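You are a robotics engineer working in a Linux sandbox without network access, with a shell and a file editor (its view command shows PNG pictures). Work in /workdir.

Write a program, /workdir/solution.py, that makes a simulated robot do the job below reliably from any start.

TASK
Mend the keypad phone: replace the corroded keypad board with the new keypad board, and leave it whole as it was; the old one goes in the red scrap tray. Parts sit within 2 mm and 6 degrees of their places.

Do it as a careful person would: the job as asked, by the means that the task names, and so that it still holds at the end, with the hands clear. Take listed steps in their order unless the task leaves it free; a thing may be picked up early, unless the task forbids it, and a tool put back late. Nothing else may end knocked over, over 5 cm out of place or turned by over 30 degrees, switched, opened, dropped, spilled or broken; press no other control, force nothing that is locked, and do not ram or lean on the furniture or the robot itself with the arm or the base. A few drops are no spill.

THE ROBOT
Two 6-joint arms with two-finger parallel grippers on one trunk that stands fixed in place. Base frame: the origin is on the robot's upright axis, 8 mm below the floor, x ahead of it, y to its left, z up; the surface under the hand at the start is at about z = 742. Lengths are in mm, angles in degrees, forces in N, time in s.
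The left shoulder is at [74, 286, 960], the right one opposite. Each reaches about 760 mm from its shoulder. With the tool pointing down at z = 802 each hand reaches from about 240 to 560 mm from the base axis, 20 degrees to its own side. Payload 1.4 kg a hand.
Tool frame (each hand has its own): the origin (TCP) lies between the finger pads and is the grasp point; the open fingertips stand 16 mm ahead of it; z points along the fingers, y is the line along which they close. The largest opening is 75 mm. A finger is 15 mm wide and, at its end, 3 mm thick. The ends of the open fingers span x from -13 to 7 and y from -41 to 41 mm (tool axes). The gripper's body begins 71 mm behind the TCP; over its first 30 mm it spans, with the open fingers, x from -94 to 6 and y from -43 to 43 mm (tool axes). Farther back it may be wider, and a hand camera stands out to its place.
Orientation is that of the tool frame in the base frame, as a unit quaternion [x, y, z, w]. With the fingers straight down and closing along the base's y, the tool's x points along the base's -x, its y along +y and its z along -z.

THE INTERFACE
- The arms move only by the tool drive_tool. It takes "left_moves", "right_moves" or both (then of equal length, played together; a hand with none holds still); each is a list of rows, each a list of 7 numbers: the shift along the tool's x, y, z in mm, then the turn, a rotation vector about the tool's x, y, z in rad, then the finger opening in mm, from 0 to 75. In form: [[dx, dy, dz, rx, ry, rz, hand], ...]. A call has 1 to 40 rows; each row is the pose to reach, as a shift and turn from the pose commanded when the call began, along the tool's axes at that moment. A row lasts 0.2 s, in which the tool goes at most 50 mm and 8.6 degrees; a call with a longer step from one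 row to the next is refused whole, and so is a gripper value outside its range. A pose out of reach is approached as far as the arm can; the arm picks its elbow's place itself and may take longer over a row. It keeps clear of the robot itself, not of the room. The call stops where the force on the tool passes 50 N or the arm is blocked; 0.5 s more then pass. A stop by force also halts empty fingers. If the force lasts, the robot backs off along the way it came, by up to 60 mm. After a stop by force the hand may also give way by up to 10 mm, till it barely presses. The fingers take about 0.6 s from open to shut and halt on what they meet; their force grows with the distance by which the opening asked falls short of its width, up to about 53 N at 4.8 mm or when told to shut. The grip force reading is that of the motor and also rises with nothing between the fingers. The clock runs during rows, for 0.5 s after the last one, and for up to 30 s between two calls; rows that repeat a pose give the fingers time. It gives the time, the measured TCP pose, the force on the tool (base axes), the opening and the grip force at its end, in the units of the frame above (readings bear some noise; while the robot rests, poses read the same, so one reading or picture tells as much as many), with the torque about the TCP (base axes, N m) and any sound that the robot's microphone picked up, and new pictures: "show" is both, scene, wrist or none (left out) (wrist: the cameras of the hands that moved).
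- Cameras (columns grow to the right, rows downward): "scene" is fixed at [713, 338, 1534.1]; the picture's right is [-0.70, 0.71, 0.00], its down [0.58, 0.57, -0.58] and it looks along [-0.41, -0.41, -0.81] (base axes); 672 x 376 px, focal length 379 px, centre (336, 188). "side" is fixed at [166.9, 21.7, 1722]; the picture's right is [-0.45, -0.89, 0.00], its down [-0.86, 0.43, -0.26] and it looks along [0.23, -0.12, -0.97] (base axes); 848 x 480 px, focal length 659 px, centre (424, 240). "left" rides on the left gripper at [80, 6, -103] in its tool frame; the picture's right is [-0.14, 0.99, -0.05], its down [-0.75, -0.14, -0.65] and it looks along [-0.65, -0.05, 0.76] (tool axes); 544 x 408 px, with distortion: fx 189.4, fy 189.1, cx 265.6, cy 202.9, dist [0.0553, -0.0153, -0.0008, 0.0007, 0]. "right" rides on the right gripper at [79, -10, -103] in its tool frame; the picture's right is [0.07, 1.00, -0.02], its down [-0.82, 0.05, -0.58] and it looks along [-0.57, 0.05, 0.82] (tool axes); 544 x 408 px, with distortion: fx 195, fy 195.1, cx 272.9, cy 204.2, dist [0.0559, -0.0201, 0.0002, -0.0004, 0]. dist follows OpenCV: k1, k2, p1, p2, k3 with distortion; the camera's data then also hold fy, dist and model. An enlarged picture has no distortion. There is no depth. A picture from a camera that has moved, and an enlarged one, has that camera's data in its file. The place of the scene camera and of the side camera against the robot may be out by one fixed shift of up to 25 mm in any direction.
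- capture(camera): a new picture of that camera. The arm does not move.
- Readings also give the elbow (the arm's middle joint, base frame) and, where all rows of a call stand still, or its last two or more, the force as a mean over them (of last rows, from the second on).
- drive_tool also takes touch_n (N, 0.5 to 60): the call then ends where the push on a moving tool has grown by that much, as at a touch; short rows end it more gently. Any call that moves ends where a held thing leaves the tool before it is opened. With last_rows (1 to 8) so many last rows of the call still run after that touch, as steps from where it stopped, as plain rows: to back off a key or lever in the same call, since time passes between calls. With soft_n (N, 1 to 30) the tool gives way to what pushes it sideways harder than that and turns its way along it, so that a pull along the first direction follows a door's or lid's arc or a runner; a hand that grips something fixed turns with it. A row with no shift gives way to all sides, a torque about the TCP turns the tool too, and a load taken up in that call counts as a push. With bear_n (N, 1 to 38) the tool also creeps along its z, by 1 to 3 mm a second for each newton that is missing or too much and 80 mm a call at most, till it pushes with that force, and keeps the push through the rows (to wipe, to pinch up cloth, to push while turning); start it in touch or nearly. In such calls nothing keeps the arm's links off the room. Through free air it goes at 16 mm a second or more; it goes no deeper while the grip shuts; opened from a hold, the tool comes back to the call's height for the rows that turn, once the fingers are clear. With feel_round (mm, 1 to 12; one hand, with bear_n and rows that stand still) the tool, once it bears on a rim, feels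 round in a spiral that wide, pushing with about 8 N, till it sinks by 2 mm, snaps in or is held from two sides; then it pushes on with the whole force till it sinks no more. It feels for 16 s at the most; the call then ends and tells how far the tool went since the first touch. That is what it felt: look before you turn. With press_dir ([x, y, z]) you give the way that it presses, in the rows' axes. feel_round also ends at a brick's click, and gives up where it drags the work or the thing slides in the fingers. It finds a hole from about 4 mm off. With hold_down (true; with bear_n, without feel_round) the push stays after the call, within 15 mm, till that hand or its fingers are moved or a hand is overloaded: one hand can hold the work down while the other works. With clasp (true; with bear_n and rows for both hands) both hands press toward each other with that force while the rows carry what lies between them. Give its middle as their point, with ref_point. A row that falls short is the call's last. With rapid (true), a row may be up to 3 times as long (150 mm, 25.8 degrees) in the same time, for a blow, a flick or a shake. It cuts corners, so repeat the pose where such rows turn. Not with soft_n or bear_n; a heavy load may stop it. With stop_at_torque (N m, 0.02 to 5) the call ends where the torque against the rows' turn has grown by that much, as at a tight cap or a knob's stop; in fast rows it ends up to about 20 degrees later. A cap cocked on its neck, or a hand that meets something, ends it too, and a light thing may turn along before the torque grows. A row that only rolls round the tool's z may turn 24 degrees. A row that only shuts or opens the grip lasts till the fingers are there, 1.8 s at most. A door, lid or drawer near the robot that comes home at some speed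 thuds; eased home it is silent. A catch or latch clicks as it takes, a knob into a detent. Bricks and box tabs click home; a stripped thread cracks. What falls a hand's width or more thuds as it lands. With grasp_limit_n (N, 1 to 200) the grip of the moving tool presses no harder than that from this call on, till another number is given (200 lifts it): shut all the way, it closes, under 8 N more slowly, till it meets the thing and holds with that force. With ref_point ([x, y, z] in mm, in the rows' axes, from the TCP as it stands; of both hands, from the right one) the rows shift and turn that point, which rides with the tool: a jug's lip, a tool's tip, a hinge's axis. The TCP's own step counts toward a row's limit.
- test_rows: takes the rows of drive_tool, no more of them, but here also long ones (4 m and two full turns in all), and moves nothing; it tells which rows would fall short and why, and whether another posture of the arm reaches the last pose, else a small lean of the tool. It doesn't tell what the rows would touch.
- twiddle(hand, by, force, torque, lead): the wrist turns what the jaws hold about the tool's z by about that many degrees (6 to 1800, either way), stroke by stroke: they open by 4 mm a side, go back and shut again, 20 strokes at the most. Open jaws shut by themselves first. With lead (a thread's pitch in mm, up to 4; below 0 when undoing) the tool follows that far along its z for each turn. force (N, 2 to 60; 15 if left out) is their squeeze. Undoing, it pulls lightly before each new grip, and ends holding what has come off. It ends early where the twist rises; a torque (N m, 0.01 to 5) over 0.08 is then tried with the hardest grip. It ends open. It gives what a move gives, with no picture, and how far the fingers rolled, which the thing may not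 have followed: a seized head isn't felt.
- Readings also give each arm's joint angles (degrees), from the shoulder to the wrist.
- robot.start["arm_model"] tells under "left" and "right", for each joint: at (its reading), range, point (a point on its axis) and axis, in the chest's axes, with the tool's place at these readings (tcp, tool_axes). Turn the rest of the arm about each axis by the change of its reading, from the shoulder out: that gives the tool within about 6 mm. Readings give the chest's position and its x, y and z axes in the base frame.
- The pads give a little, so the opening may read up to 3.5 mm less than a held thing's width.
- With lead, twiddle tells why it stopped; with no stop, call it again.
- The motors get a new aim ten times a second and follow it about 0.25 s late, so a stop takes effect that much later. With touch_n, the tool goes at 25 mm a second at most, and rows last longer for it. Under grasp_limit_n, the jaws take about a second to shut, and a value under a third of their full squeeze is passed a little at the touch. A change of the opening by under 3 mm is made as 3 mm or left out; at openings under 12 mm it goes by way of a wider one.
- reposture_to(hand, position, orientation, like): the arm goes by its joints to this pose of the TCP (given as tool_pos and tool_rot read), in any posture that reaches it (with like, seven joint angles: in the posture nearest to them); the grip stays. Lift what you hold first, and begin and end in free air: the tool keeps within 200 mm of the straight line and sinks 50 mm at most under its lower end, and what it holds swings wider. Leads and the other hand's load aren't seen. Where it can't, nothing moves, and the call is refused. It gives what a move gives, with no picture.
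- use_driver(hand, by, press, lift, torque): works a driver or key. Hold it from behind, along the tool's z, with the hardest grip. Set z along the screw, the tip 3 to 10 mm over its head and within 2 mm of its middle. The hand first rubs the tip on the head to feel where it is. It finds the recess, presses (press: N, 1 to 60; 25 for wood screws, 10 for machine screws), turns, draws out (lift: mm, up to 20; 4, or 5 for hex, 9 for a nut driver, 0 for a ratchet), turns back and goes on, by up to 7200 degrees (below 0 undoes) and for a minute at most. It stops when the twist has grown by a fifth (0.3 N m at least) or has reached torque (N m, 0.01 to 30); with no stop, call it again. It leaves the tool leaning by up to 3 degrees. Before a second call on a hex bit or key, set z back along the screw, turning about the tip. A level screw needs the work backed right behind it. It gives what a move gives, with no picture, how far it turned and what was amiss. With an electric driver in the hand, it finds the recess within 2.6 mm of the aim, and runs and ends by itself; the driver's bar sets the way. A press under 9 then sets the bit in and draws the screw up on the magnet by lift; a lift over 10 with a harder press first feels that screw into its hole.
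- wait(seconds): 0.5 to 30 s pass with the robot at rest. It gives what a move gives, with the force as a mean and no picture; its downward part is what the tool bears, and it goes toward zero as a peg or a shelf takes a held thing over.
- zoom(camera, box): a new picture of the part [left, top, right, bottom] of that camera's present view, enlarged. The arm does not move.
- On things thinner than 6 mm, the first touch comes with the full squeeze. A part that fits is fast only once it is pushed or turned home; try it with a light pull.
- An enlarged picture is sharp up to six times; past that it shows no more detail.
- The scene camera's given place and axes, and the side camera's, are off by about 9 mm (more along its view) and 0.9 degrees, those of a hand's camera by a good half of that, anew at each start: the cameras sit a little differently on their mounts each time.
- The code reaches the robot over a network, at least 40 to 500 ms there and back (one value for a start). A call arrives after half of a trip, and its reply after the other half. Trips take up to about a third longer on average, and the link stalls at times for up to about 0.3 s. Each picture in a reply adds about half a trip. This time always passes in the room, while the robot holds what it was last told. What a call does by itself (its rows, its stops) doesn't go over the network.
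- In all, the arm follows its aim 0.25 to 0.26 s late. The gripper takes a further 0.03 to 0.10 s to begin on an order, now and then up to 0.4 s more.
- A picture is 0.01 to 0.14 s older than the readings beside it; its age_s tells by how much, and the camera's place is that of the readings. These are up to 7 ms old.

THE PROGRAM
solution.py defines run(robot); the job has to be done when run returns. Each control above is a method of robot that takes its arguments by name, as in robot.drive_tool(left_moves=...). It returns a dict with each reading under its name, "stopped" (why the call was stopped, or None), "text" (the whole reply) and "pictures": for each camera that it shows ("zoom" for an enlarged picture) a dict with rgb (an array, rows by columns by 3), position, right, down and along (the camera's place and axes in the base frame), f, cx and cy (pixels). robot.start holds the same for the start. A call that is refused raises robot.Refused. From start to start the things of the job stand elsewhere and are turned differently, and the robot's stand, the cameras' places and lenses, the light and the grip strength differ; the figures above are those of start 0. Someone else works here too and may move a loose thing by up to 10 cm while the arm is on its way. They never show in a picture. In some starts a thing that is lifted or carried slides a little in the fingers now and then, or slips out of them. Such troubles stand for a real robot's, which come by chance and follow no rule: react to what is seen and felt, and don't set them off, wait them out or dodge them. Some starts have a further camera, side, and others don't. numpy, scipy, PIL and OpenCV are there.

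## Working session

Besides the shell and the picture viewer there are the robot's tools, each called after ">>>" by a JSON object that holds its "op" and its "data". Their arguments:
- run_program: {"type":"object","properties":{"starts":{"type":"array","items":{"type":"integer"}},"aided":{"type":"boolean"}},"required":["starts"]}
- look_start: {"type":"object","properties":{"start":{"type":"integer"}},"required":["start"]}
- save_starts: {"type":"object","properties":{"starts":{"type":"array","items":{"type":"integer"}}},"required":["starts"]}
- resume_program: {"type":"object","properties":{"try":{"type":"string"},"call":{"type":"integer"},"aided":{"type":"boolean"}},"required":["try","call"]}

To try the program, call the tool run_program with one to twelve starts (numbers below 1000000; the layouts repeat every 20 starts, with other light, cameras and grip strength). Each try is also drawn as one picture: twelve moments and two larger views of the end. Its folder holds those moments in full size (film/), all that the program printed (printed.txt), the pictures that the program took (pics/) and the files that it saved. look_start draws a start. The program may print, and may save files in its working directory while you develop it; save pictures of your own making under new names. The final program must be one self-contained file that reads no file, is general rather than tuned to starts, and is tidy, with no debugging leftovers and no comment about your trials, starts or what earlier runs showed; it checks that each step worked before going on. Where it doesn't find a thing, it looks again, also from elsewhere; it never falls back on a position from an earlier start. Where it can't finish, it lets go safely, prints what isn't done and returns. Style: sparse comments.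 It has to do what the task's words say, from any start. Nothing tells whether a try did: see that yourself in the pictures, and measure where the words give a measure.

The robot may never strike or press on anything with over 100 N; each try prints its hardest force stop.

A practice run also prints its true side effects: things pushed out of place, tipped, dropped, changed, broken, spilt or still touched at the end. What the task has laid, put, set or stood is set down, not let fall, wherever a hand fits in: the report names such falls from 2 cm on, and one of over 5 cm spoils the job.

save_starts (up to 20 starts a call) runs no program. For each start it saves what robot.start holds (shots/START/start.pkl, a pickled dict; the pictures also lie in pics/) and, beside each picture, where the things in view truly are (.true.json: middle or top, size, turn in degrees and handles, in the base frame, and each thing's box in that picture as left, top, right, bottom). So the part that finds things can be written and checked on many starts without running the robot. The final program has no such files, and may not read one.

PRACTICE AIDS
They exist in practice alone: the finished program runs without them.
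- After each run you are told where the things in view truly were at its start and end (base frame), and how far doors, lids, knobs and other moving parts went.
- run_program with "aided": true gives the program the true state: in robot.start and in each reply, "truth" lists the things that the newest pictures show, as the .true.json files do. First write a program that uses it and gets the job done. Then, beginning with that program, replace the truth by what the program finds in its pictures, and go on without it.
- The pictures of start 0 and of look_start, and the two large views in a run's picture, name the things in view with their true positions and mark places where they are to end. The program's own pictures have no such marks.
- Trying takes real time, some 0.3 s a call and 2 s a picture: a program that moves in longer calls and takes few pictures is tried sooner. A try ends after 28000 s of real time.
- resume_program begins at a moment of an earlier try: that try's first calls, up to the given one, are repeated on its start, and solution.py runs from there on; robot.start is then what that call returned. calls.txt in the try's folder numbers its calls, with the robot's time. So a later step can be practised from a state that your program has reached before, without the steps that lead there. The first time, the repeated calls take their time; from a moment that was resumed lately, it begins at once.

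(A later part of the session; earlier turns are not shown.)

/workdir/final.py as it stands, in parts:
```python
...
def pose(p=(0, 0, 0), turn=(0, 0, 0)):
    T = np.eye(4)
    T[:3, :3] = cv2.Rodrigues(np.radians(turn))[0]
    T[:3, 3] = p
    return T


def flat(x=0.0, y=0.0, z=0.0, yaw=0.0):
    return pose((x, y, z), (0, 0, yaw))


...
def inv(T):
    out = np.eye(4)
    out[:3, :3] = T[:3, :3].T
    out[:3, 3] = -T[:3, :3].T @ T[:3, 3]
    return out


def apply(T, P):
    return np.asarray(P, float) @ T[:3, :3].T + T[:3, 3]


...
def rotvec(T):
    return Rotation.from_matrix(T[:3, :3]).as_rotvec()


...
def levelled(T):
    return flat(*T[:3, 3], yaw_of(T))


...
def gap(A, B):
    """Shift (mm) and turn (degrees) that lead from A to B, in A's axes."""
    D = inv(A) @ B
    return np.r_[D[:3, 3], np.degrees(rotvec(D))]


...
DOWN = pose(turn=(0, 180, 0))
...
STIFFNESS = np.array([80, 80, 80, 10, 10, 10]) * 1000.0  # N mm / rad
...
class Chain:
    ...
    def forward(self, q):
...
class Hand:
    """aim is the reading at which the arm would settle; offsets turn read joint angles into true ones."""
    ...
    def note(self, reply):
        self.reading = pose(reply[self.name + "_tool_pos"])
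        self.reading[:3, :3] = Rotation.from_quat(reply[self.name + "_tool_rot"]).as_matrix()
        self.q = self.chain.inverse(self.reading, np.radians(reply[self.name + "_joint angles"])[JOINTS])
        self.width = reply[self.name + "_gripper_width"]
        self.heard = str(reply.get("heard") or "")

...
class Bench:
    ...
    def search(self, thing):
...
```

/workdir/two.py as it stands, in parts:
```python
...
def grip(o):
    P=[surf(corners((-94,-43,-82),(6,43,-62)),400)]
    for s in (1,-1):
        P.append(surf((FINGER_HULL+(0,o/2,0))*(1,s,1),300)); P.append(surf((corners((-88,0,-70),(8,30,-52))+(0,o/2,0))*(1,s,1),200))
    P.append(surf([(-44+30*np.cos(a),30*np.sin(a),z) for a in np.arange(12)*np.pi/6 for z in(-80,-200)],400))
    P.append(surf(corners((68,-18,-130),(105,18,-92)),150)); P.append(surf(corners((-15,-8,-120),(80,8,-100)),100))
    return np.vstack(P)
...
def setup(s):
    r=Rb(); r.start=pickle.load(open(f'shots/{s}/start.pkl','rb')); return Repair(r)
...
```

```bash
cd /workdir && sed -n 50,90p runs/029_start27/printed.txt | cut -c1-200; ls runs/029_start27/film; awk 'NR>=60 && NR<=85' runs/029_start27/calls.txt | cut -c1-200; head -30 runs/029_start27/printed.txt | cut -c1-200
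```

```text
> spot right new board t 74
   v013 r new board r 14 q 0.32 [-0.6  1.5  2.2  0.3 -0.1  0.5] (313.2,-507.0,738.9 y23.7 t0.3)
   v013 r new board r 14 q 0.94 [ 0.6 -1.6  2.3 -0.2  0.   0.5] (313.2,-506.9,739.0 y-156.3 t0.2)
> take_off front cover t 74
> pull_cover t 74
> stance right (41.6,0.0,20.0 y0.0 t0.0) (316.5,-177.1,772.9 y24.4 t55.0)
    go r (388.9,-203.3,801.5 y-11.4 t0.0) err [ 0.8 -0.  -0. ] [-0.   0.   0.3] short -0.0 F [-0.5 -1.1  0.4] se e101
   v014 r phone holder r 4 q 0.99 [ 1.1 -0.9 -0.2  0.4 -0.  -0.1] (348.9,-196.2,738.6 y-11.5 t0.4)
   v014 r front cover r 4 q 0.95 [-0.1 -0.   0.3 -0.1  0.2  0. ] (348.0,-195.0,745.7 y-11.4 t0.2)
     in holder front cover [-0.1 -0.   0.3 -0.1  0.2  0. ] [0.1 0.6]
    go r (388.8,-203.2,771.7 y-11.4 t0.0) err [-0.9  0.1  0.5] [ 0.1  0.1 -0.2] short 0.5 F [-1.9 -0.3  0.2] se e103
   v015 r phone holder r 4 q 0.82 [-0.9  0.4  0.2 -0.3 -0.   0.2] (347.3,-194.5,738.9 y-11.2 t0.3)
   v015 r front cover r 4 q 0.96 [ 0.1 -0.2 -0.2 -0.1 -0.1 -0. ] (348.0,-195.2,745.5 y-11.4 t0.2)
     in holder front cover [-0.1 -0.2  0.1 -0.1  0.2 -0. ] [0.2 0.4]
    go r (388.8,-203.5,765.5 y-11.4 t0.0) err [-0.6 -1.3 -0. ] [ 0.1 -0.1  0.2] short -0.0 F [ 0.9  0.3 -0.2] se e103
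   fingers 60.0 60.0
    go l (314.5,-146.1,804.9 y24.4 t55.0) err [-0.4  0.3 -1. ] [-0.2 -0.  -0. ] short -1.0 F [0.4 0.2 0.3] se e119
   v016 l phone holder r 4 q 0.88 [ 0.2 -0.   2.2 -0.  -0.1  0.6] (348.3,-195.1,740.9 y-10.8 t0.1)
    go l (316.5,-177.1,780.9 y24.4 t55.0) err [-0.4 -0.3  0.8] [-0.  -0.1  0.2] short 0.8 F [-0.5  1.5  1.2] se e111
    go l (316.5,-177.1,771.9 y24.4 t55.0) err [-0.   0.4  3.4] [-0.1 -0.1 -0.1] short 3.4 F [-1.5  2.5  2.3] to e111
   !! 110 left pop None [-1.2 -0.6 12.4]
   bear left 14 [-1.2 -0.6 12.4]
   fingers 0 52.3
    go r (388.4,-203.8,771.9 y-11.6 t0.1) err [ 0.5  0.1 -4.7] [ 0.8 -0.2 -0.3] short -4.7 F [ 2.4  1.2 -2.1] to e103
    go r (388.4,-203.8,775.9 y-11.6 t0.1) err [ 0.8 -0.3 -6.7] [ 1.2 -0.5 -0.2] short -6.7 F [ 1.3  1.7 -2.4] to e103
    go r (388.4,-203.8,779.9 y-11.6 t0.1) err [ 0.1 -1.  -8.9] [ 1.3 -0.4  0.2] short -8.9 F [ 1.9  2.1 -5.4] to e103
    go r (388.4,-203.9,771.9 y-11.6 t0.1) err [ 0.6 -0.7 -1.8] [ 1.  -0.5  0.2] short -1.8 F [ 0.2 -0.3 -2.4] to e103
   bear left 0 [-1.  -2.  10.7]
    go l (371.2,-26.3,870.7 y-11.4 t10.0) err [ -58.2 -147.8 -105. ] [ 50.2  -0.2 -41.5] short -102.8 F [-0.7 -1.2 11.5]  e111
    go l (250.0,400.0,920.8 y0.0 t0.0) err [  72.8 -589.  -124.7] [ 59.7  -5.6 -24.8] short -116.7 F [-1.2  0.1 16. ]  e110
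    go r (388.4,-203.9,775.9 y-11.6 t0.1) err [-0.9 -0.6 -6. ] [ 0.5 -0.3  0.2] short -6.0 F [ 0.3  1.2 -3.5] shto e103
   v017 r front cover r 4 q 0.81 [ 0.3 -0.1  0.1 -1.3 -0.6 -0.9] (347.5,-196.0,749.4 y-12.5 t2.1)
   v017 r phone holder r 4 q 0.82 [-0.4 -0.5  0.4  0.2 -0.  -0.1] (347.6,-195.5,739.2 y-11.5 t0.2)
     in holder front cover [-0.  -0.5  3.6 -2.1 -0.8 -1. ] [1.6 5.3]
    go r (388.4,-203.6,775.3 y-10.7 t1.5) err [ 0.1 -0.5 -7. ] [ 0.6 -0.4  0.3] short -7.1 F [-0.1  0.9 -3.5] shto e103
   v018 r front cover r 4 q 0.74 [ 0.2  0.1 -0.1  0.2 -0.7  0.1] (348.5,-195.7,748.1 y-11.6 t1.1)
   v018 r phone holder r 4 q 0.83 [ 0.1 -0.3  0.1 -0.  -0.  -0.1] (348.2,-195.3,738.9 y-11.5 t0.0)
     in holder front cover [ 0.4 -0.3  2.6 -0.5 -0.9 -0.1] [0.6 3.8]
    go r (388.5,-203.7,768.1 y-10.9 t0.8) err [ 0.1  0.  -0.5] [ 0.1 -0.1  0.1] short -0.5 F [ 0.3  0.3 -1. ] seto e103
   fingers 64.3 64.3
    go r (388.6,-203.5,800.8 y-11.1 t0.7) err [-1.6  0.2 -0.9] [-0.1  0.4 -0.2] short -0.9 F [-1.4 -1.4  0.9] se e102
00_0s.png
01_20s.png
02_49s.png
03_64s.png
04_99s.png
05_130s.png
06_170s.png
07_223s.png
08_282s.png
09_336s.png
10_432s.png
11_532s.png
60 113.3 s drive_tool
61 115.1 s drive_tool
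62 116.9 s drive_tool
63 118.1 s drive_tool
64 119.1 s drive_tool
65 119.8 s drive_tool
66 121.2 s drive_tool
67 125.3 s drive_tool
68 125.4 s zoom
69 129.5 s drive_tool
70 129.6 s zoom
71 133.5 s drive_tool
72 134.6 s drive_tool
73 139.1 s drive_tool
74 139.2 s zoom
75 140.5 s wait
76 141.6 s wait
77 145.4 s drive_tool
78 145.4 s zoom
79 150.1 s drive_tool
80 150.2 s zoom
81 154.2 s drive_tool
82 155.3 s drive_tool
83 157.8 s drive_tool
84 158.9 s drive_tool
85 165.1 s drive_tool
    go l (250.0,400.0,930.0 y0.0 t0.0) err [-6.1 -1.8 -0.6] [-0.3  0.9 -0.2] short -0.6 F [-0.9 -1.   0.5]  e119
    go r (250.0,-400.0,930.0 y0.0 t0.0) err [0.4 0.6 1.1] [-0.3  0.5 -0.3] short 1.1 F [ 0.6 -0.7  0.1]  e117
> search front cover t 7
    go r (271.0,-210.6,956.0 y0.0 t0.0) err [ 0.1 -2.2 -0.2] [-0.2 -0.1 -0.1] short -0.2 F [-2.1 -0.8 -1.6]  e110
> spot right front cover t 11
   v001 r front cover r 14 q 0.68 [ 1.   1.7 -2.9  5.2  0.2  0.9] (350.8,-181.2,743.1 y-10.4 t5.2)
   v001 r front cover r 14 q 0.45 [-3.2 -2.  -8.5  1.7  4.5 -0.3] (353.0,-181.3,737.5 y168.4 t4.9)
    go r (308.7,-305.7,926.0 y-10.4 t0.0) err [-4.   1.6 -0. ] [ 0.1  0.6 -0.1] short -0.0 F [-2.   1.7 -1.1]  e111
  eye right True [  93.8   -3.9 -108.7]
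> spot right front cover t 14
   v003 r front cover r 14 q 0.95 [-4.2 -4.2  7.9  0.8  0.9  0.7] (341.1,-190.6,753.9 y-10.1 t1.2)
   v003 r front cover r 14 q 0.42 [ 4.1  4.1  7.7 -1.4 -0.8  0.7] (341.2,-190.5,753.7 y169.9 t1.6)
  holder (345.5,-195.6,747.7 y-10.1 t0.0) [ 0.  0.  0.  0. -0. -0.] [-0.  -0.2 -0.2 -0.2  0.8  0. ]
    go r (346.5,-195.8,818.7 y-10.1 t0.0) err [-2.  -0.1 -1.1] [ 0.1  0.4 -0.3] short -1.1 F [-0.9 -0.5 -0.7] se e112
   v004 r phone holder r 4 q 0.99 [ 2.8  2.  -2.4  0.6  0.2 -0. ] (348.7,-194.1,745.3 y-10.2 t0.7)
    go r (346.5,-195.8,803.7 y-10.1 t0.0) err [-0.9  0.4 -0.2] [-0.1  0.1 -0.3] short -0.2 F [ 0.5  0.5 -0.3] se e112
    go r (346.5,-195.8,759.7 y-10.1 t0.0) err [ 1.2 -0.1  1.3] [ 0.  -0.1 -0.1] short 1.3 F [0.  0.3 1.2] seto e114
    go r (346.5,-195.8,755.7 y-10.1 t0.0) err [1.7 0.3 5.1] [ 0.  -0.1 -0.2] short 5.1 F [ 1.6 -0.2  3.2] seto e114
   v005 r phone holder r 4 q 0.99 [ 0.9  1.  -1.  -0.  -0.4  0.2] (346.5,-194.8,746.7 y-10.0 t0.4)
   v005 r phone holder r 4 q 0.99 [ 1.4  0.1 -1.9 -0.1  0.   0. ] (346.9,-195.8,745.8 y-10.1 t0.1)
  scale right 1.0154 lean 0
    go r (346.5,-195.8,818.7 y-10.1 t0.0) err [-3.  -1.1 -5.9] [ 0.2  0.9 -0. ] short -5.9 F [ 0.1 -0.3 -2.9]  e111
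  holder (348.5,-195.6,738.6 y-10.9 t0.0) [-0.  0.  0. -0. -0.  0.] [ 0.   0.   0.4 -1.   1.1  0.8]
    go r (250.0,-400.0,920.6 y0.0 t0.0) err [-1.5  2.5 -4.1] [-0.1  0.3  0.2] short -4.1 F [-0.2  0.3 -1.1]  e120
    go l (352.6,-64.0,917.6 y-10.9 t10.0) err [1.2 1.7 4.8] [ 0.9 -0.1 -0.2] short 4.8 F [-1.8  3.3 -1. ]  e50
  eye left True [  83.8    1.8 -109.5]
> spot left front cover t 43
   v007 l front cover r 14 q 0.97 [-9.   8.8 13.8  0.7 -2.   1.6] (357.8,-200.5,750.5 y-10.5 t2.1)
   v007 l front cover r 14 q 0.41 [ 9.  -8.7 13.7 -0.4  2.   1.6] (357.8,-200.6,750.3 y169.5 t2.0)
  holder (349.0,-197.7,738.3 y-10.9 t0.0) [-0.6  0.4  0.6  0.1 -1.7 -0.7] [-0.4  0.1  0.4 -1.1  1.1  0.5]
```

View /workdir/runs/029_start27/film.png

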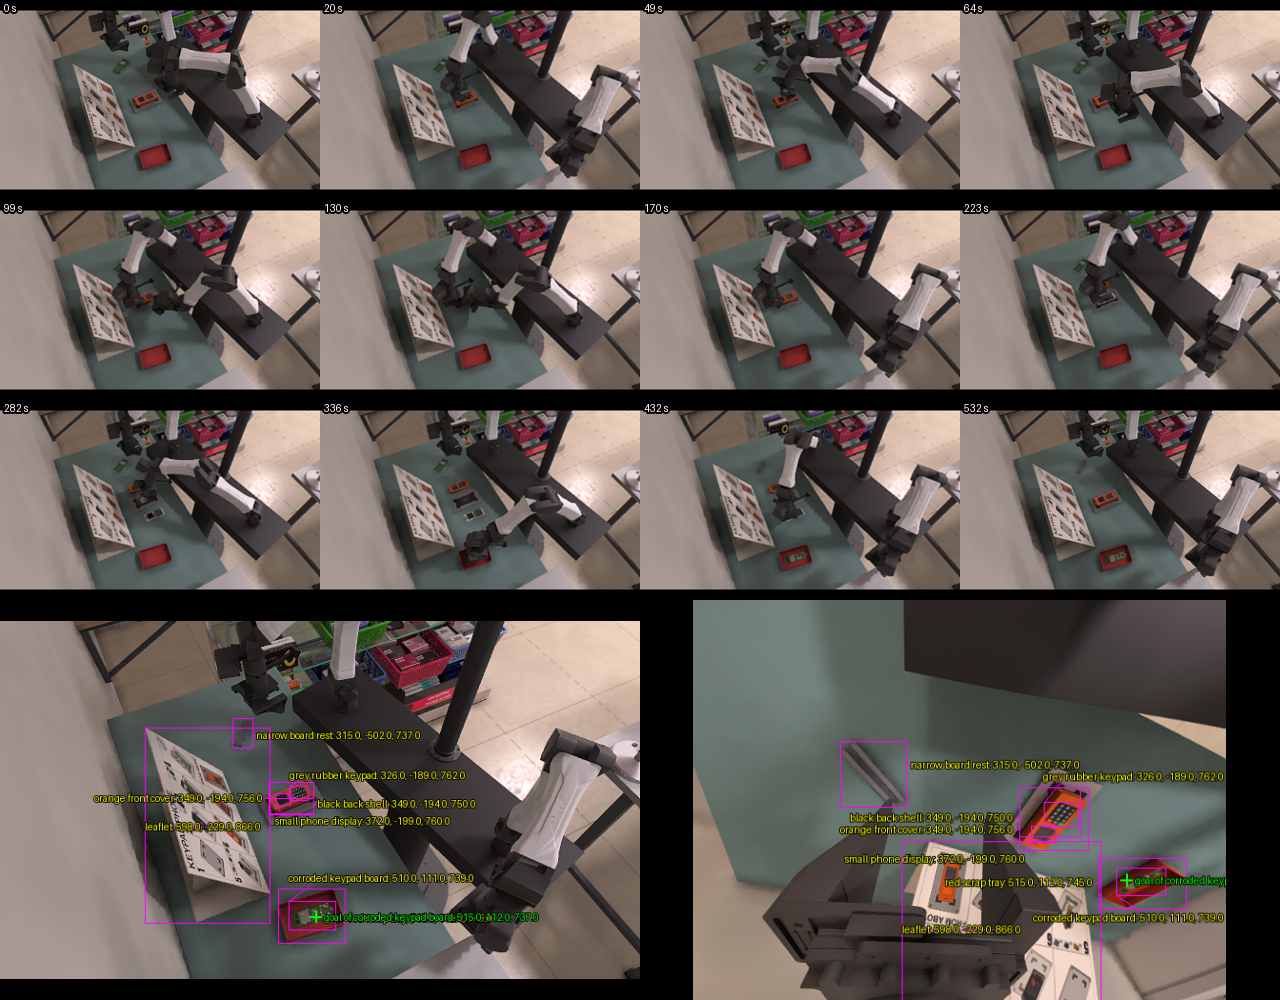

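```bash
cd /workdir && cat > solution.py <<'E'
import numpy as np
def run(robot):
    print(robot.start['text'][:1500])
    r=robot.drive_tool(left_moves=[[0,0,-3*i,0,0,0,0] for i in range(1,9)]); print(r['text'][:900])
E
sed -n 50,68p runs/029_start27/calls.txt
```

```text
50 85.4 s zoom
51 89.3 s drive_tool
52 90.3 s drive_tool
53 98.9 s drive_tool
54 101.9 s drive_tool
55 102.0 s zoom
56 106.4 s drive_tool
57 107.6 s drive_tool
58 110.2 s drive_tool
59 111.4 s drive_tool
60 113.3 s drive_tool
61 115.1 s drive_tool
62 116.9 s drive_tool
63 118.1 s drive_tool
64 119.1 s drive_tool
65 119.8 s drive_tool
66 121.2 s drive_tool
67 125.3 s drive_tool
68 125.4 s zoom
```

>>> {"op": "resume_program", "data": {"try": "029_start27", "call": 64}}

```text
start 27: the program ran to its end; ended at 120 s after 1 calls; force stops 0; side effects: kp keys is still touched; kp cover is still touched; picture: runs/030_start27/film.png
truly, at the start (base frame, mm): new keypad board middle [313.0, -505.0, 743.0], turned 113.0 degrees; grey rubber keypad middle [326.0, -189.0, 762.0], turned -102.0 degrees; small phone display middle [371.0, -199.0, 760.0], turned -102.0 degrees; black back shell middle [349.0, -194.0, 750.0], turned -102.0 degrees; orange front cover middle [349.0, -194.0, 756.0], turned -102.0 degrees; scrap top [511.0, 106.0, 737.0], turned -111.0 degrees; narrow board rest middle [315.0, -502.0, 737.0], turned -52.0 degrees; red scrap tray middle [511.0, 106.0, 745.0], turned -111.0 degrees; leaflet middle [598.0, -229.0, 866.0], turned -105.0 degrees
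truly, at the end (base frame, mm): new keypad board middle [313.0, -505.0, 743.0], turned 113.0 degrees; white mid frame middle [349.0, -194.0, 756.0], turned -102.0 degrees; grey rubber keypad middle [326.0, -189.0, 762.0], turned -102.0 degrees; small phone display middle [371.0, -199.0, 760.0], turned -102.0 degrees; gold earpiece middle [399.0, -205.0, 760.0], turned -102.0 degrees; black back shell middle [349.0, -194.0, 750.0], turned -102.0 degrees; orange front cover middle [350.0, -195.0, 761.0], turned -103.0 degrees; scrap top [511.0, 106.0, 737.0], turned -111.0 degrees; leaflet middle [598.0, -229.0, 866.0], turned -105.0 degrees; narrow board rest middle [315.0, -502.0, 737.0], turned -52.0 degrees; red scrap tray middle [511.0, 106.0, 745.0], turned -111.0 degrees
truly, parts that move: bottom right small parts cabinet drawer slides from 0 (shut) to 125 (open) mm: 0 at the start, 0 to 0 on the way, 0 at the end; top drawer slides from 0 (shut) to 475 (open) mm: 0 at the start, 0 to 0 on the way, 0 at the end; third right small parts cabinet drawer slides from 0 (shut) to 125 (open) mm: 0 at the start, 0 to 0 on the way, 0 at the end
clock: 119.1
left_tool_pos: [310.9, -184.6, 778.4]
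left_tool_rot: [-0.24, 0.857, -0.455, 0.041]
left_force: [-0.4, -1.0, 11.8]
left_wrist_torque: [-0.07, -0.08, -0.02]
left_gripper_width: 0.0
left_gripper_force: 45.2
left_joint angles: [54.5, 50.6, 0.0, 111.4, -35.5, 78.1, 91.8]
left_elbow: [189.9, 118.0, 1126.9]
left hand out of reach, approached as far as the arm can: row 2 (row 2: the arm would meet the robot's body; short by 10.0 mm and 2.0 degrees)
right_tool_pos: [387.5, -203.8, 772.2]
right_tool_rot: [0.091, 0.996, 0.0, -0.004]
right_force: [0.5, 1.6, -2.0]
right_wrist_torque: [-0.12, -0.08, -0.02]
right_gripper_width: 52.3
right_gripper_force: 39.8
right_joint angles: [13.4, 38.4, 0.0, 103.3, 38.8, 89.9, 23.8]
right_elbow: [239.2, -258.0, 1167.0]
left joints allow a turn about the tool's z of: [160.0, -20.0]
chest position: [0.1, 0.0, 959.8]
chest axes: [[1.0, 0.0, 0.0001], [0.0, 1.0, 0.0], [-0.0001, 0.0, 1.0]]
clock: 120.0
left_tool_pos: [310.9, -184.6, 778.4]
left_tool_rot: [-0.24, 0.857, -0.455, 0.041]
left_force: [-0.5, -1.5, 10.1]
left_wrist_torque: [-0.1, -0.08, 0.01]
left_gripper_width: 0.0
left_gripper_force: 44.9
left_joint angles: [54.5, 50.6, 0.0, 111.4, -35.5, 78.1, 91.8]
left_elbow: [189.9, 118.0, 1126.9]
left hand out of reach, approached as far as the arm can: row 2 (row 2: the arm would meet the robot's body; short by 6.0 mm and 0.0 degrees)
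right_tool_pos: [387.5, -203.8, 772.2]
right_tool_rot: [0.091, 0.996, 0.0, -0.004]
right_force: [1.1, 1.4, -1.7]
right_wrist_torque: [-0.14, -0.05, 0.01]
right_gripper_width: 52.3
right_gripper_force: 39.8
right_joint angles: [13.4, 38.4, 0.0, 103.3, 38.8, 89.9, 23.8]
right_elbow: [239.2, -258.0, 1167.0]
left joints allow a turn about the tool's z of: [160.0, -20.0]
chest position: [0.1, 0.0, 959.8]
chest axes: [[1.0, 0.0, 0.0001], [0.0, 1.0
```

```bash
cd /workdir && cat two.py two6.py; for s in 22 23 27 28 29 30 31 34 35; do grep -h -m1 "^> stance" runs/029_start$s/printed.txt; grep -m2 -A2 "bear" runs/029_start$s/printed.txt | grep "bear\|t10.0" | cut -c1-130; done
```

```text
import os; os.system('cat src/*.py > final.py')
from final import *
import pickle, json, glob
from scipy.spatial import cKDTree, ConvexHull
rng=np.random.default_rng(0)
def surf(V,n):
    V=np.array(V,float); H=ConvexHull(V); tri=V[H.simplices]; a=np.linalg.norm(np.cross(tri[:,1]-tri[:,0],tri[:,2]-tri[:,0]),axis=1)
    k=rng.choice(len(tri),n,p=a/a.sum()); w=rng.dirichlet((.4,.4,.4),n)
    return np.vstack([V,(tri[k]*w[...,None]).sum(1)])
def grip(o):
    P=[surf(corners((-94,-43,-82),(6,43,-62)),400)]
    for s in (1,-1):
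        P.append(surf((FINGER_HULL+(0,o/2,0))*(1,s,1),300)); P.append(surf((corners((-88,0,-70),(8,30,-52))+(0,o/2,0))*(1,s,1),200))
    P.append(surf([(-44+30*np.cos(a),30*np.sin(a),z) for a in np.arange(12)*np.pi/6 for z in(-80,-200)],400))
    P.append(surf(corners((68,-18,-130),(105,18,-92)),150)); P.append(surf(corners((-15,-8,-120),(80,8,-100)),100))
    return np.vstack(P)
def truth(s):
    t={}
    for f in glob.glob(f'shots/{s}/pics/*.true.json')+glob.glob(f'shots/{s}/*.true.json'):
        d=json.load(open(f))
        for x in (d if isinstance(d,list) else d['things']): t[x['name']]=x
    return t
class Rb: pass
def setup(s):
    r=Rb(); r.start=pickle.load(open(f'shots/{s}/start.pkl','rb')); return Repair(r)
if __name__=='__main__':
    print(truth(0)['orange front cover'])
from two import *
from multiprocessing import Pool
GA=grip(56); GB=grip(0)
def thumb(az,lean,roll,x,side=1): return flat(x,0,24,-az*side)@pose(turn=(0,-lean,0))@flat(yaw=roll*side)@DOWN@pose((0,0,-16))
def job(k):
    dx,la=k; C=[]
    A=flat(dx,0,6.55)@grasp_pose(4,la); tr=cKDTree(np.vstack([apply(raised(A,z),GA) for z in (0,10)]))
    for az,lean,roll,x in product((20,35,50,60,70,80,90),range(26,63,6),(-120,-100,-80,85,100,115,130,145),(-32,-20)):
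        P=apply(thumb(az,lean,roll,x),GB); c=min(tr.query(P,distance_upper_bound=30)[0].min(),30,P[GB[:,2]<-50,2].min()+8)
        if c>9: C.append((int(c),dx,la,az,lean,roll,x))
    return C
KS=[(42,-12),(42,0),(42,10),(42,20)]
with Pool(2) as p: C=sum(p.map(job,KS),[])
print(len(C)); M=np.full((len(C),20,2),-99)
def plat(T,G):
    P=apply(T,G); return np.maximum(P[:,0]-166,P[:,2]-853).min()
for s in range(20):
    R=setup(s); t={**truth(s+20),**truth(s)}['orange front cover']; H=flat(*t['centre'][:2],736,t['yaw']+90); good=[]
    for w,(A,B) in enumerate((R.nearer_first(H),R.nearer_first(H)[::-1])):
        ok={(dx,la):all(A.reaches(H@flat(dx,0,6.5)@grasp_pose(z,la)) for z in (4,35)) and plat(H@flat(dx,0,6.5)@grasp_pose(4,la),GA)>0 for dx,la in KS}
        for i,c in enumerate(C):
            if ok[c[1:3]]:
                P=H@thumb(*c[3:],B.side); m=plat(P,GB)
                if m>-20 and B.reaches(P,6): M[i,s,w]=min(m,99); good.append((min(c[0],m+12),w)+c[1:])
    print(s,t['centre'][:2],[tuple(map(int,g)) for g in sorted(good,reverse=True)[:4]])
pickle.dump((C,M),open('CM.pkl','wb'))
S=np.minimum(np.array([c[0] for c in C])[:,None],M.max(2)+12); best=np.full(20,-20)
for _ in range(5):
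    i=np.argmax(np.minimum(np.maximum(S,best),20).sum(1)); best=np.maximum(best,S[i]); print(C[i],best)
> stance right (40.2,0.0,20.0 y0.0 t0.0) (309.7,-32.4,775.7 y38.5 t50.0)
   bear left 14 [-0.7 -0.5 12.1]
   bear left 0 [ 0.2 -0.1 -0.5]
    go l (332.2,126.4,872.4 y-0.1 t10.0) err [-1.7  0.4 -4.6] [ 0.4  0.8 -0.9] short -4.6 F [ 0.7  1.1 -1.5]  e109
> stance left (41.0,0.0,20.0 y0.0 t0.0) (368.7,82.3,767.7 y-29.7 t55.0)
   bear right 14 [-0.9  0.  13.4]
   bear right 0 [-0.3 -0.5 -0.4]
    go r (409.2,-72.9,865.5 y6.1 t10.0) err [0.7 1.3 2.6] [-0.8 -0.5  0.8] short 2.4 F [-0.3 -0.9  0.3]  e83
> stance right (41.6,0.0,20.0 y0.0 t0.0) (316.5,-177.1,772.9 y24.4 t55.0)
   bear left 14 [-1.2 -0.6 12.4]
   bear left 0 [-1.  -2.  10.7]
    go l (371.2,-26.3,870.7 y-11.4 t10.0) err [ -58.2 -147.8 -105. ] [ 50.2  -0.2 -41.5] short -102.8 F [-0.7 -1.2 11.5]  e111
> stance right (40.7,0.0,20.0 y0.0 t0.0) (341.1,3.9,771.7 y34.8 t55.0)
   bear left 14 [-0.1 -0.7 11.7]
   bear left 0 [ 0.3  0.9 -0.3]
    go l (367.8,162.1,869.4 y-1.0 t10.0) err [-1.8 -0.3 -1.7] [ 0.4  0.7 -0.5] short -1.7 F [-1.1  1.  -1.1]  e107
> stance right (40.3,0.0,20.0 y0.0 t0.0) (317.5,-27.2,771.6 y21.7 t55.0)
   bear left 14 [-1.6  0.6 11.5]
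   bear left 0 [-0.3  0.  -1.3]
    go l (379.2,120.9,869.4 y-14.1 t10.0) err [-0.8 -0.  -2.7] [ 0.9  0.1 -0.6] short -2.8 F [ 0.5  0.8 -0.4]  e100
> stance left (40.3,0.0,20.0 y0.0 t0.0) (392.1,55.3,772.6 y-35.5 t55.0)
   bear right 14 [-0.5  0.4 13.6]
   bear right 0 [ 0.6 -0.2  0. ]
    go r (416.8,-103.2,870.4 y0.3 t10.0) err [ 0.7 -0.2  2. ] [-0.6 -0.1  0.5] short 1.8 F [-4.4 -2.5 -0.9]  e86
> stance left (41.5,0.0,20.0 y0.0 t0.0) (328.7,126.3,783.0 y-23.9 t55.0)
   bear right 14 [-0.2  0.3 11.9]
   bear right 0 [ 0.   0.7 -0.4]
    go r (384.7,-24.0,880.8 y11.9 t10.0) err [0.7 0.3 3.8] [-0.8 -0.3  0.5] short 4.0 F [ 0.6  0.7 -0.1]  e79
> stance left (39.4,0.0,20.0 y0.0 t0.0) (383.1,93.0,778.4 y-27.8 t55.0)
   bear right 14 [-0.8  0.6 12.1]
   bear right 0 [-1.  -0.3  0.4]
    go r (428.6,-60.8,876.2 y7.9 t10.0) err [-0.5 -0.8  5.4] [-1.  -0.3  0.8] short 5.2 F [-1.9 -1.1  0. ]  e75
> stance right (39.7,0.0,20.0 y0.0 t0.0) (327.0,-74.2,775.1 y44.0 t55.0)
   bear left 14 [-3.   4.2 12.1]
   bear left 0 [-0.9 -0.2 -1.6]
    go l (327.9,86.2,872.9 y8.2 t10.0) err [ 3.9 -2.2 10.8] [ 5.  -2.1 -1.8] short 9.2 F [-0.6  1.1 -0.1]  e108
```

```bash
cd /workdir && python3 -c "
import cv2
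a=cv2.imread('runs/029_start27/film/05_130s.png'); print(a.shape)
h,w=a.shape[:2]
c=a[int(h*.15):int(h*.75),int(w*.28):int(w*.7)]
cv2.imwrite('view/a.png',cv2.resize(c,None,fx=1000/c.shape[1],fy=1000/c.shape[1],interpolation=cv2.INTER_CUBIC).astype('f').__mul__(1.8).clip(0,255).astype('uint8'))"
```

```text
(400, 640, 3)
```

View /workdir/view/a.png

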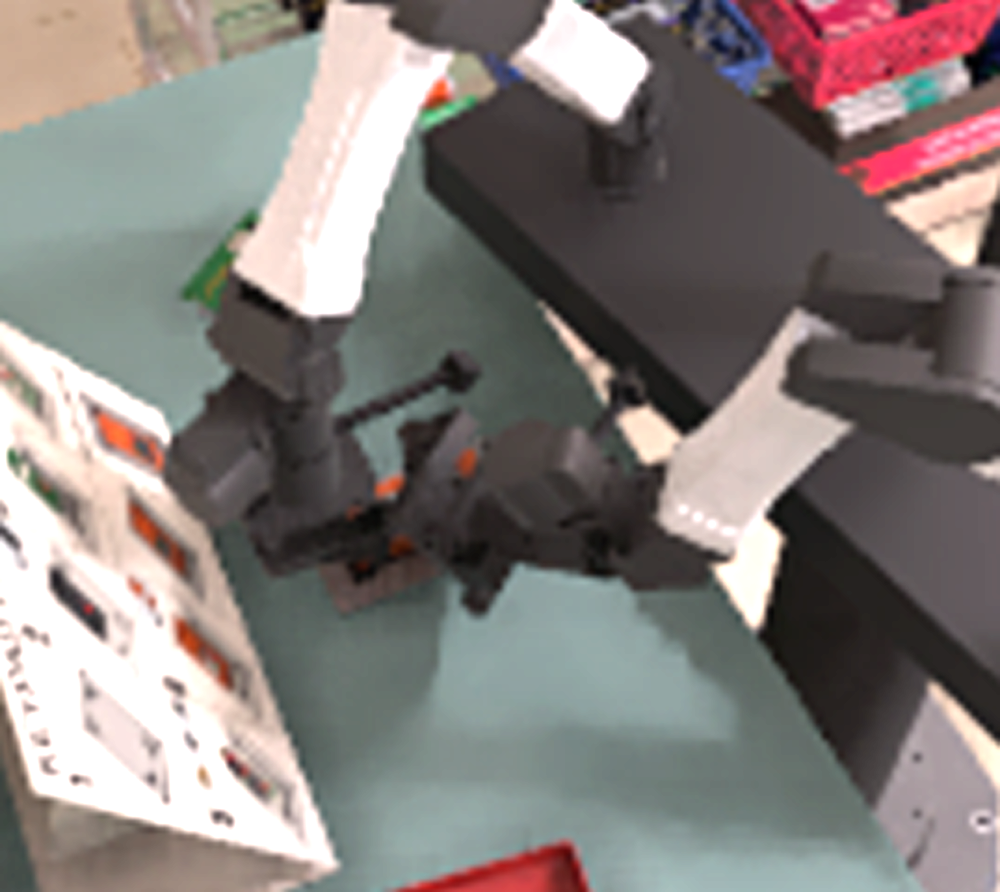

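```bash
cd /workdir && cat > t1.py <<'E'
from two import *
np.set_printoptions(precision=1,suppress=True)
R=setup(27); L,Rr=R.hands
def rd(h,p,quat,q):
    h.note({h.name+'_tool_pos':p,h.name+'_tool_rot':quat,h.name+'_joint angles':q,h.name+'_gripper_width':0})
rd(L,[310.9,-184.6,778.4],[-0.24,0.857,-0.455,0.041],[54.5,50.6,0,111.4,-35.5,78.1,91.8])
rd(Rr,[387.5,-203.8,772.2],[0.091,0.996,0.0,-0.004],[13.4,38.4,0.0,103.3,38.8,89.9,23.8])
print(np.degrees(L.q),L.chain.limits.T, L.chain.axes)
GA=grip(52);GB=grip(0); tr=cKDTree(apply(Rr.reading,GA))
give=L.chain.forward(L.q)[1][2]/STIFFNESS
for f in range(0,16,2):
    T=L.chain.forward(L.q-f*give)[0]; P=apply(T,GB); d=tr.query(P)[0]; pl=np.maximum(P[:,0]-166,P[:,2]-853)
    print(f,T[:3,3],gap(L.reading,T)[3:],'hand',d.min().round(),GB[d.argmin()],'plat',pl.min().round(),P[pl.argmin()])
E
python3 t1.py; grep -B3 -A25 "^> stance" runs/029_start35/printed.txt | tail -14 | cut -c1-150
```

```text
[ 54.5  50.5 111.5 -35.5  78.1  91.8] [[-148.  -88.   32.  -88.    2. -118.]
 [ 173.  118.  175.   88.  178.  118.]] [[ 0.   0.  -1. ]
 [ 0.8  0.6  0. ]
 [ 0.8  0.6  0. ]
 [ 0.8  0.6  0. ]
 [ 0.6 -0.8  0. ]
 [ 0.   0.   1. ]]
0 [ 310.9 -184.6  778.4] [-0.  0. -0.] hand 19.0 [  6. -43. -62.] plat 8.0 [ 174.1 -124.4  855.3]
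2 [ 306.2 -175.6  762. ] [-3.2 -0.6 -0.3] hand 32.0 [  5.5 -43.  -73.2] plat 5.0 [ 171.1 -120.   845.1]
4 [ 301.1 -165.9  746. ] [-6.4 -1.2 -0.5] hand 45.0 [  6. -43. -82.] plat 2.0 [ 167.9 -115.2  835.1]
6 [ 295.5 -155.7  730.7] [-9.7 -1.8 -0.7] hand 59.0 [  6. -43. -82.] plat -2.0 [ 164.4 -110.   825.4]
8 [ 289.6 -144.9  715.9] [-12.9  -2.3  -0.9] hand 71.0 [-64.4 -42.6 -62. ] plat -5.0 [ 160.7 -104.4  816. ]
10 [ 283.2 -133.5  701.8] [-16.2  -2.8  -1. ] hand 83.0 [-64.4 -42.6 -62. ] plat -9.0 [156.8 -98.5 806.9]
12 [ 276.5 -121.6  688.4] [-19.5  -3.3  -1.2] hand 96.0 [-64.4 -42.6 -62. ] plat -13.0 [152.6 -92.2 798.1]
14 [ 269.5 -109.2  675.7] [-22.7  -3.8  -1.3] hand 108.0 [-64.4 -42.6 -62. ] plat -18.0 [148.2 -85.6 789.6]
   v018 l phone holder r 4 q 0.77 [ 1.1 -1.9  1.6  0.7  0.9  1.5] (364.2,-82.3,742.5 y9.7 t1.1)
    go l (327.0,-74.2,783.1 y44.0 t55.0) err [-0.7 -0.2  2.3] [ 0.  -0.   0.1] short 2.3 F [-1.   0.4  0.7] se e137
    go l (327.0,-74.2,774.1 y44.0 t55.0) err [-0.5 -0.1  0.7] [-0.4 -0.1  0. ] short 0.7 F [-0.8  0.5  2.6] to e136
   bear left 14 [-3.   4.2 12.1]
   !! 143 right pop None [-0.7 -1.4  0.7]
   fingers 0 49.6
    go r (401.9,-74.2,775.5 y8.2 t0.3) err [ 0.8 -0.4 -4.5] [ 1.1 -0.  -0.3] short -4.5 F [ 0.7  1.1 -2.9] to e77
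    go r (401.9,-74.2,779.5 y8.2 t0.3) err [ 0.7 -1.4 -7.6] [ 1.4 -0.1 -0.1] short -7.6 F [-0.7  1.  -5.6] to e77
    go r (401.9,-74.1,783.5 y8.2 t0.3) err [  1.   -1.2 -11.3] [ 1.2 -0.2 -0.1] short -11.3 F [ 4.3  1.8 -4.9] to e77
    go r (401.9,-74.1,787.5 y8.2 t0.3) err [  0.3  -1.5 -12.4] [ 1.9 -0.5  0.1] short -12.5 F [-2.8 -0.2 -7.4] to e78
    go r (401.9,-74.2,775.5 y8.2 t0.3) err [ 0.7 -0.7 -1.2] [ 1.6 -0.5  0.2] short -1.2 F [-0.2  0.5 -3.4] to e77
   bear left 0 [-0.9 -0.2 -1.6]
    go l (327.9,86.2,872.9 y8.2 t10.0) err [ 3.9 -2.2 10.8] [ 5.  -2.1 -1.8] short 9.2 F [-0.6  1.1 -0.1]  e108
    go l (250.0,400.0,922.9 y0.0 t0.0) err [  1.7  -2.9 -16.7] [ 4.5 -3.  -0.4] short -17.3 F [-1.5 -0.2 -1.1]  e122
```

```bash
cd /workdir && cat > solution.py <<'E'
import numpy as np
def show(r): print({k:v for k,v in r.items() if k not in('text','pictures') and not k.startswith(('right','chest'))})
def run(robot):
    s=robot.start
    for d in ([10,0,0],[-10,0,0],[0,10,0],[0,-10,0],[0,0,10],[0,0,-10]):
        print(d,robot.test_rows(left_moves=[d+[0,0,0,0]])['text'][:130].replace('\n',' '))
    try:
        r=robot.reposture_to(hand='left',position=s['left_tool_pos'],orientation=s['left_tool_rot'],like=s['left_joint angles']); show(r)
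    except robot.Refused as e: print('REF',e)
    r=robot.drive_tool(left_moves=[[0,0,-3*i,0,0,0,0] for i in range(1,9)]); show(r)
E
```

```text
(no output)
```

>>> {"op": "resume_program", "data": {"try": "029_start27", "call": 64}}

```text
start 27: the program ran to its end; ended at 123 s after 8 calls; force stops 0; side effects: kp cover is still touched; picture: runs/031_start27/film.png
truly, at the start (base frame, mm): new keypad board middle [313.0, -505.0, 743.0], turned 113.0 degrees; grey rubber keypad middle [326.0, -189.0, 762.0], turned -102.0 degrees; small phone display middle [371.0, -199.0, 760.0], turned -102.0 degrees; black back shell middle [349.0, -194.0, 750.0], turned -102.0 degrees; orange front cover middle [349.0, -194.0, 756.0], turned -102.0 degrees; scrap top [511.0, 106.0, 737.0], turned -111.0 degrees; narrow board rest middle [315.0, -502.0, 737.0], turned -52.0 degrees; red scrap tray middle [511.0, 106.0, 745.0], turned -111.0 degrees; leaflet middle [598.0, -229.0, 866.0], turned -105.0 degrees
truly, at the end (base frame, mm): new keypad board middle [313.0, -505.0, 743.0], turned 113.0 degrees; white mid frame middle [349.0, -194.0, 756.0], turned -102.0 degrees; grey rubber keypad middle [325.0, -188.0, 762.0], turned -102.0 degrees; small phone display middle [371.0, -199.0, 760.0], turned -102.0 degrees; gold earpiece middle [399.0, -205.0, 760.0], turned -102.0 degrees; black back shell middle [349.0, -194.0, 750.0], turned -102.0 degrees; orange front cover middle [349.0, -192.0, 761.0], turned -103.0 degrees; scrap top [511.0, 106.0, 737.0], turned -111.0 degrees; leaflet middle [598.0, -229.0, 866.0], turned -105.0 degrees; narrow board rest middle [315.0, -502.0, 737.0], turned -52.0 degrees; red scrap tray middle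 [511.0, 106.0, 745.0], turned -111.0 degrees
[10, 0, 0] left hand would fall short: row 1 (row 1: the arm would meet the robot's body; short by 10.0 mm and 0.0 degrees; no clear posture 
[-10, 0, 0] every row is in reach
[0, 10, 0] left hand would fall short: row 1 (row 1: the arm would meet the robot's body; short by 10.0 mm and 0.0 degrees; no clear posture 
[0, -10, 0] every row is in reach
[0, 0, 10] every row is in reach
[0, 0, -10] left hand would fall short: row 1 (row 1: the arm would meet the robot's body; short by 10.0 mm and 0.0 degrees; no clear posture 
{'stopped': None, 'clock': 120.4, 'left_tool_pos': [311.8, -188.5, 784.9], 'left_tool_rot': [-0.237, 0.851, -0.467, 0.043], 'left_force': [-1.0, 1.8, 1.5], 'left_wrist_torque': [-0.04, -0.09, -0.02], 'left_gripper_width': 0.0, 'left_gripper_force': 45.6, 'left_joint angles': [54.6, 50.4, 0.0, 111.4, -36.8, 77.9, 91.9], 'left_elbow': [189.0, 118.1, 1128.2]}
{'stopped': None, 'clock': 122.5, 'left_tool_pos': [303.4, -168.5, 788.4], 'left_tool_rot': [-0.243, 0.856, -0.455, 0.04], 'left_force': [0.6, -2.4, -1.9], 'left_wrist_torque': [0.0, -0.02, 0.05], 'left_gripper_width': 0.0, 'left_gripper_force': 45.3, 'left_joint angles': [54.0, 46.8, 0.0, 117.0, -37.2, 77.8, 91.8], 'left_elbow': [184.9, 128.0, 1140.9], "left joints allow a turn about the tool's z of": [210.0, -20.0]}
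```

```bash
cd /workdir; grep "^  holder" runs/029_start33/printed.txt | tail -1; awk 'NR>=50 && NR<=60' runs/029_start33/calls.txt; cat > solution.py <<'E'
import numpy as np
def show(r): print({k:v for k,v in r.items() if k not in('text','pictures') and not k.startswith(('left','chest'))})
def run(robot):
    s=robot.start; show(s)
    for d in ([10,0,0],[-10,0,0],[0,10,0],[0,-10,0],[0,0,10],[0,0,-10]):
        print(d,robot.test_rows(right_moves=[d+[0,0,0,0]])['text'][:130].replace('\n',' '))
E
```

```text
  holder (313.0,26.5,743.9 y-7.7 t0.0) [-3.5  0.2  1.   0.  -1.2 -2.2] [ 1.1  0.5 -0.6 -4.2 -1.6  3.4]
50 101.2 s drive_tool
51 102.9 s drive_tool
52 103.0 s zoom
53 104.6 s drive_tool
54 105.8 s drive_tool
55 110.7 s drive_tool
56 114.0 s drive_tool
57 115.1 s wait
58 116.2 s wait
59 120.3 s drive_tool
60 120.4 s zoom
```

>>> {"op": "resume_program", "data": {"try": "029_start33", "call": 53}}

```text
start 33: the program ran to its end; ended at 106 s after 6 calls; force stops 0; side effects: none; picture: runs/032_start33/film.png
truly, at the start (base frame, mm): new keypad board middle [335.0, -173.0, 748.0], turned -79.0 degrees; grey rubber keypad middle [284.0, 18.0, 766.0], turned -100.0 degrees; small phone display middle [327.0, 11.0, 764.0], turned -100.0 degrees; black back shell middle [306.0, 14.0, 755.0], turned -100.0 degrees; orange front cover middle [306.0, 14.0, 761.0], turned -100.0 degrees; scrap top [471.0, 310.0, 743.0], turned -92.0 degrees; narrow board rest middle [332.0, -175.0, 743.0], turned -53.0 degrees; leaflet middle [542.0, -31.0, 881.0], turned -100.0 degrees; red scrap tray middle [471.0, 310.0, 751.0], turned -92.0 degrees
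truly, at the end (base frame, mm): new keypad board middle [335.0, -173.0, 748.0], turned -79.0 degrees; grey rubber keypad middle [284.0, 18.0, 766.0], turned -100.0 degrees; small phone display middle [327.0, 11.0, 764.0], turned -100.0 degrees; black back shell middle [306.0, 14.0, 755.0], turned -100.0 degrees; orange front cover middle [306.0, 14.0, 761.0], turned -100.0 degrees; scrap top [471.0, 310.0, 743.0], turned -92.0 degrees; narrow board rest middle [332.0, -175.0, 743.0], turned -53.0 degrees; leaflet middle [542.0, -31.0, 881.0], turned -100.0 degrees; red scrap tray middle [471.0, 310.0, 751.0], turned -92.0 degrees
{'stopped': None, 'clock': 104.6, 'right_tool_pos': [271.9, -5.0, 780.1], 'right_tool_rot': [0.406, 0.828, 0.382, 0.057], 'right_force': [-0.8, -1.2, 1.9], 'right_wrist_torque': [-0.01, 0.02, 0.03], 'right_gripper_width': 0.0, 'right_gripper_force': 38.4, 'right_joint angles': [43.7, 29.7, 0.0, 155.6, -50.1, 81.7, 99.4], 'right_elbow': [169.1, -195.9, 1189.0], 'right hand out of reach, approached as far as the arm can': "row 4 (row 4: the arm would meet the robot's body; short by 8.0 mm and 0.0 degrees)", "right joints allow a turn about the tool's z of": [10.0, 0.0], 'arm_model': {'left': {'at': [25.68, 6.65, 0.0, 97.32, 75.83, 89.4, 25.63], 'range': [[-148.0, 173.0], [-88.0, 118.0], [0.0, 0.0], [2.0, 175.0], [-88.0, 88.0], [2.0, 178.0], [-118.0, 118.0]], 'point': [[60.0, 300.0, -40.9], [78.0, 291.3, 0.0], [78.0, 291.3, 0.0], [105.6, 278.1, 262.2], [332.9, 168.8, 261.3], [368.7, 151.5, 187.4], [333.1, 168.3, 152.0]], 'axis': [[0.0, 0.0, -1.0], [0.4334, 0.9012, 0.0], [0.0, 0.0, 0.0], [0.4334, 0.9012, 0.0], [0.4334, 0.9012, 0.0], [0.9012, -0.4334, 0.0036], [0.0013, 0.0109, 0.9999]], 'slides': [False, False, False, False, False, False, False],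 'tcp': [288.9, 166.9, 21.1], 'tool_axes': [[-1.0, 0.0009, 0.0013], [0.0009, 0.9999, -0.0109], [-0.0013, -0.0109, -0.9999]]}, 'right': {'at': [35.74, 23.8, 0.0, 81.58, 75.8, 89.55, 35.0], 'range': [[-148.0, 173.0], [-88.0, 118.0], [0.0, 0.0], [2.0, 175.0], [-88.0, 88.0], [2.0, 178.0], [-118.0, 118.0]], 'point': [[60.0, -300.0, -40.9], [76.2, -288.3, 0.0], [76.2, -288.3, 0.0], [162.7, -226.1, 241.5], [367.4, -78.8, 234.4], [398.2, -56.7, 159.6], [365.4, -79.9, 125.1]], 'axis': [[0.0, 0.0, 1.0], [-0.5841, 0.8117, 0.0], [0.0, 0.0, 0.0], [-0.5841, 0.8117, 0.0], [-0.5841, 0.8117, 0.0], [-0.8115, -0.5839, 0.0207], [-0.0214, -0.0058, -0.9998]], 'slides': [False, False, False, False, False, False, False], 'tcp': [318.6, -81.3, -4.9], 'tool_axes': [[-0.9997, -0.0128, 0.0215], [-0.0129, 0.9999, -0.0055], [-0.0214, -0.0058, -0.9998]]}}}
[10, 0, 0] every row is in reach
[-10, 0, 0] every row is in reach
[0, 10, 0] every row is in reach
[0, -10, 0] right hand would fall short: row 1 (row 1: the arm would meet the robot's body; short by 10.0 mm and 0.0 degrees; no clear posture
[0, 0, 10] right hand would fall short: row 1 (row 1: the arm would meet the robot's body; short by 10.0 mm and 0.0 degrees; no clear posture
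[0, 0, -10] every row is in reach
```

```bash
cd /workdir && cat src/*.py > solution.py && cat >> solution.py <<'E'
import re, pickle
def run(robot):
    L,B=[Hand.__new__(Hand) for _ in range(2)]
    for h,n in ((L,'left'),(B,'right')):
        h.robot,h.name=robot,n; h.chain=Chain(robot.start,n); h.q=h.chain.q0; h.offsets=np.zeros(6); h.note(robot.start); h.aim=h.reading; h.opening=0
    print(L.width)
    T=pose((-8,-50,40))@B.reading
    r=robot.reposture_to(hand='right',position=T[:3,3].tolist(),orientation=Rotation.from_matrix(T[:3,:3]).as_quat().tolist(),like=robot.start['right_joint angles']); B.note(r); B.aim=T
    rng=np.random.default_rng(0); out=[]
    H=levelled(L.reading@DOWN)@flat(-40,0,-26.5)
    for k in range(90):
        az,sl,ro=rng.uniform(45,100),rng.uniform(35,65),rng.uniform(85,140)
        th=H@flat(rng.uniform(-35,0),0,25+rng.uniform(-15,25),az)@pose(turn=(0,-sl,0))@flat(yaw=-ro)@DOWN@flat(z=-16)
        ps=[pose(H[:3,1]*y)@th for y in np.arange(-50,50,2.5)]
        rows=[[float(v) for v in (*D[:3,3],*rotvec(D),0)] for D in (inv(T)@p for p in ps)]
        t=robot.test_rows(right_moves=rows)['text']
        if k<3: print(t[:300])
        m=re.search(r'\(row (\d+): ([^;]*)',t)
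        out.append((az,sl,ro,ps,int(m[1]) if m else None,m[2] if m else ''))
    pickle.dump((L.reading,L.width,out),open('out.pkl','wb'))
E
```

```text
(no output)
```

>>> {"op": "resume_program", "data": {"try": "029_start33", "call": 53}}

```text
start 33: the program ran to its end; ended at 119 s after 91 calls; force stops 0; side effects: none; picture: runs/033_start33/film.png
truly, at the start (base frame, mm): new keypad board middle [335.0, -173.0, 748.0], turned -79.0 degrees; grey rubber keypad middle [284.0, 18.0, 766.0], turned -100.0 degrees; small phone display middle [327.0, 11.0, 764.0], turned -100.0 degrees; black back shell middle [306.0, 14.0, 755.0], turned -100.0 degrees; orange front cover middle [306.0, 14.0, 761.0], turned -100.0 degrees; scrap top [471.0, 310.0, 743.0], turned -92.0 degrees; narrow board rest middle [332.0, -175.0, 743.0], turned -53.0 degrees; leaflet middle [542.0, -31.0, 881.0], turned -100.0 degrees; red scrap tray middle [471.0, 310.0, 751.0], turned -92.0 degrees
truly, at the end (base frame, mm): new keypad board middle [335.0, -173.0, 748.0], turned -79.0 degrees; grey rubber keypad middle [284.0, 18.0, 766.0], turned -100.0 degrees; small phone display middle [327.0, 11.0, 764.0], turned -100.0 degrees; black back shell middle [306.0, 14.0, 755.0], turned -100.0 degrees; orange front cover middle [306.0, 14.0, 761.0], turned -100.0 degrees; scrap top [471.0, 310.0, 743.0], turned -92.0 degrees; narrow board rest middle [332.0, -175.0, 743.0], turned -53.0 degrees; leaflet middle [542.0, -31.0, 881.0], turned -100.0 degrees; red scrap tray middle [471.0, 310.0, 751.0], turned -92.0 degrees
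60.1
every row is in reach
every row is in reach
right hand would fall short: row 35, 36, 37, 38, 39, 40 (row 35: the arm would meet the other arm; short by 3.0 mm and 0.0 degrees; no clear posture reaches the last pose from here; it does with the tool turned by [15.0, -2.0, 0.0] degrees about the base axes)
```

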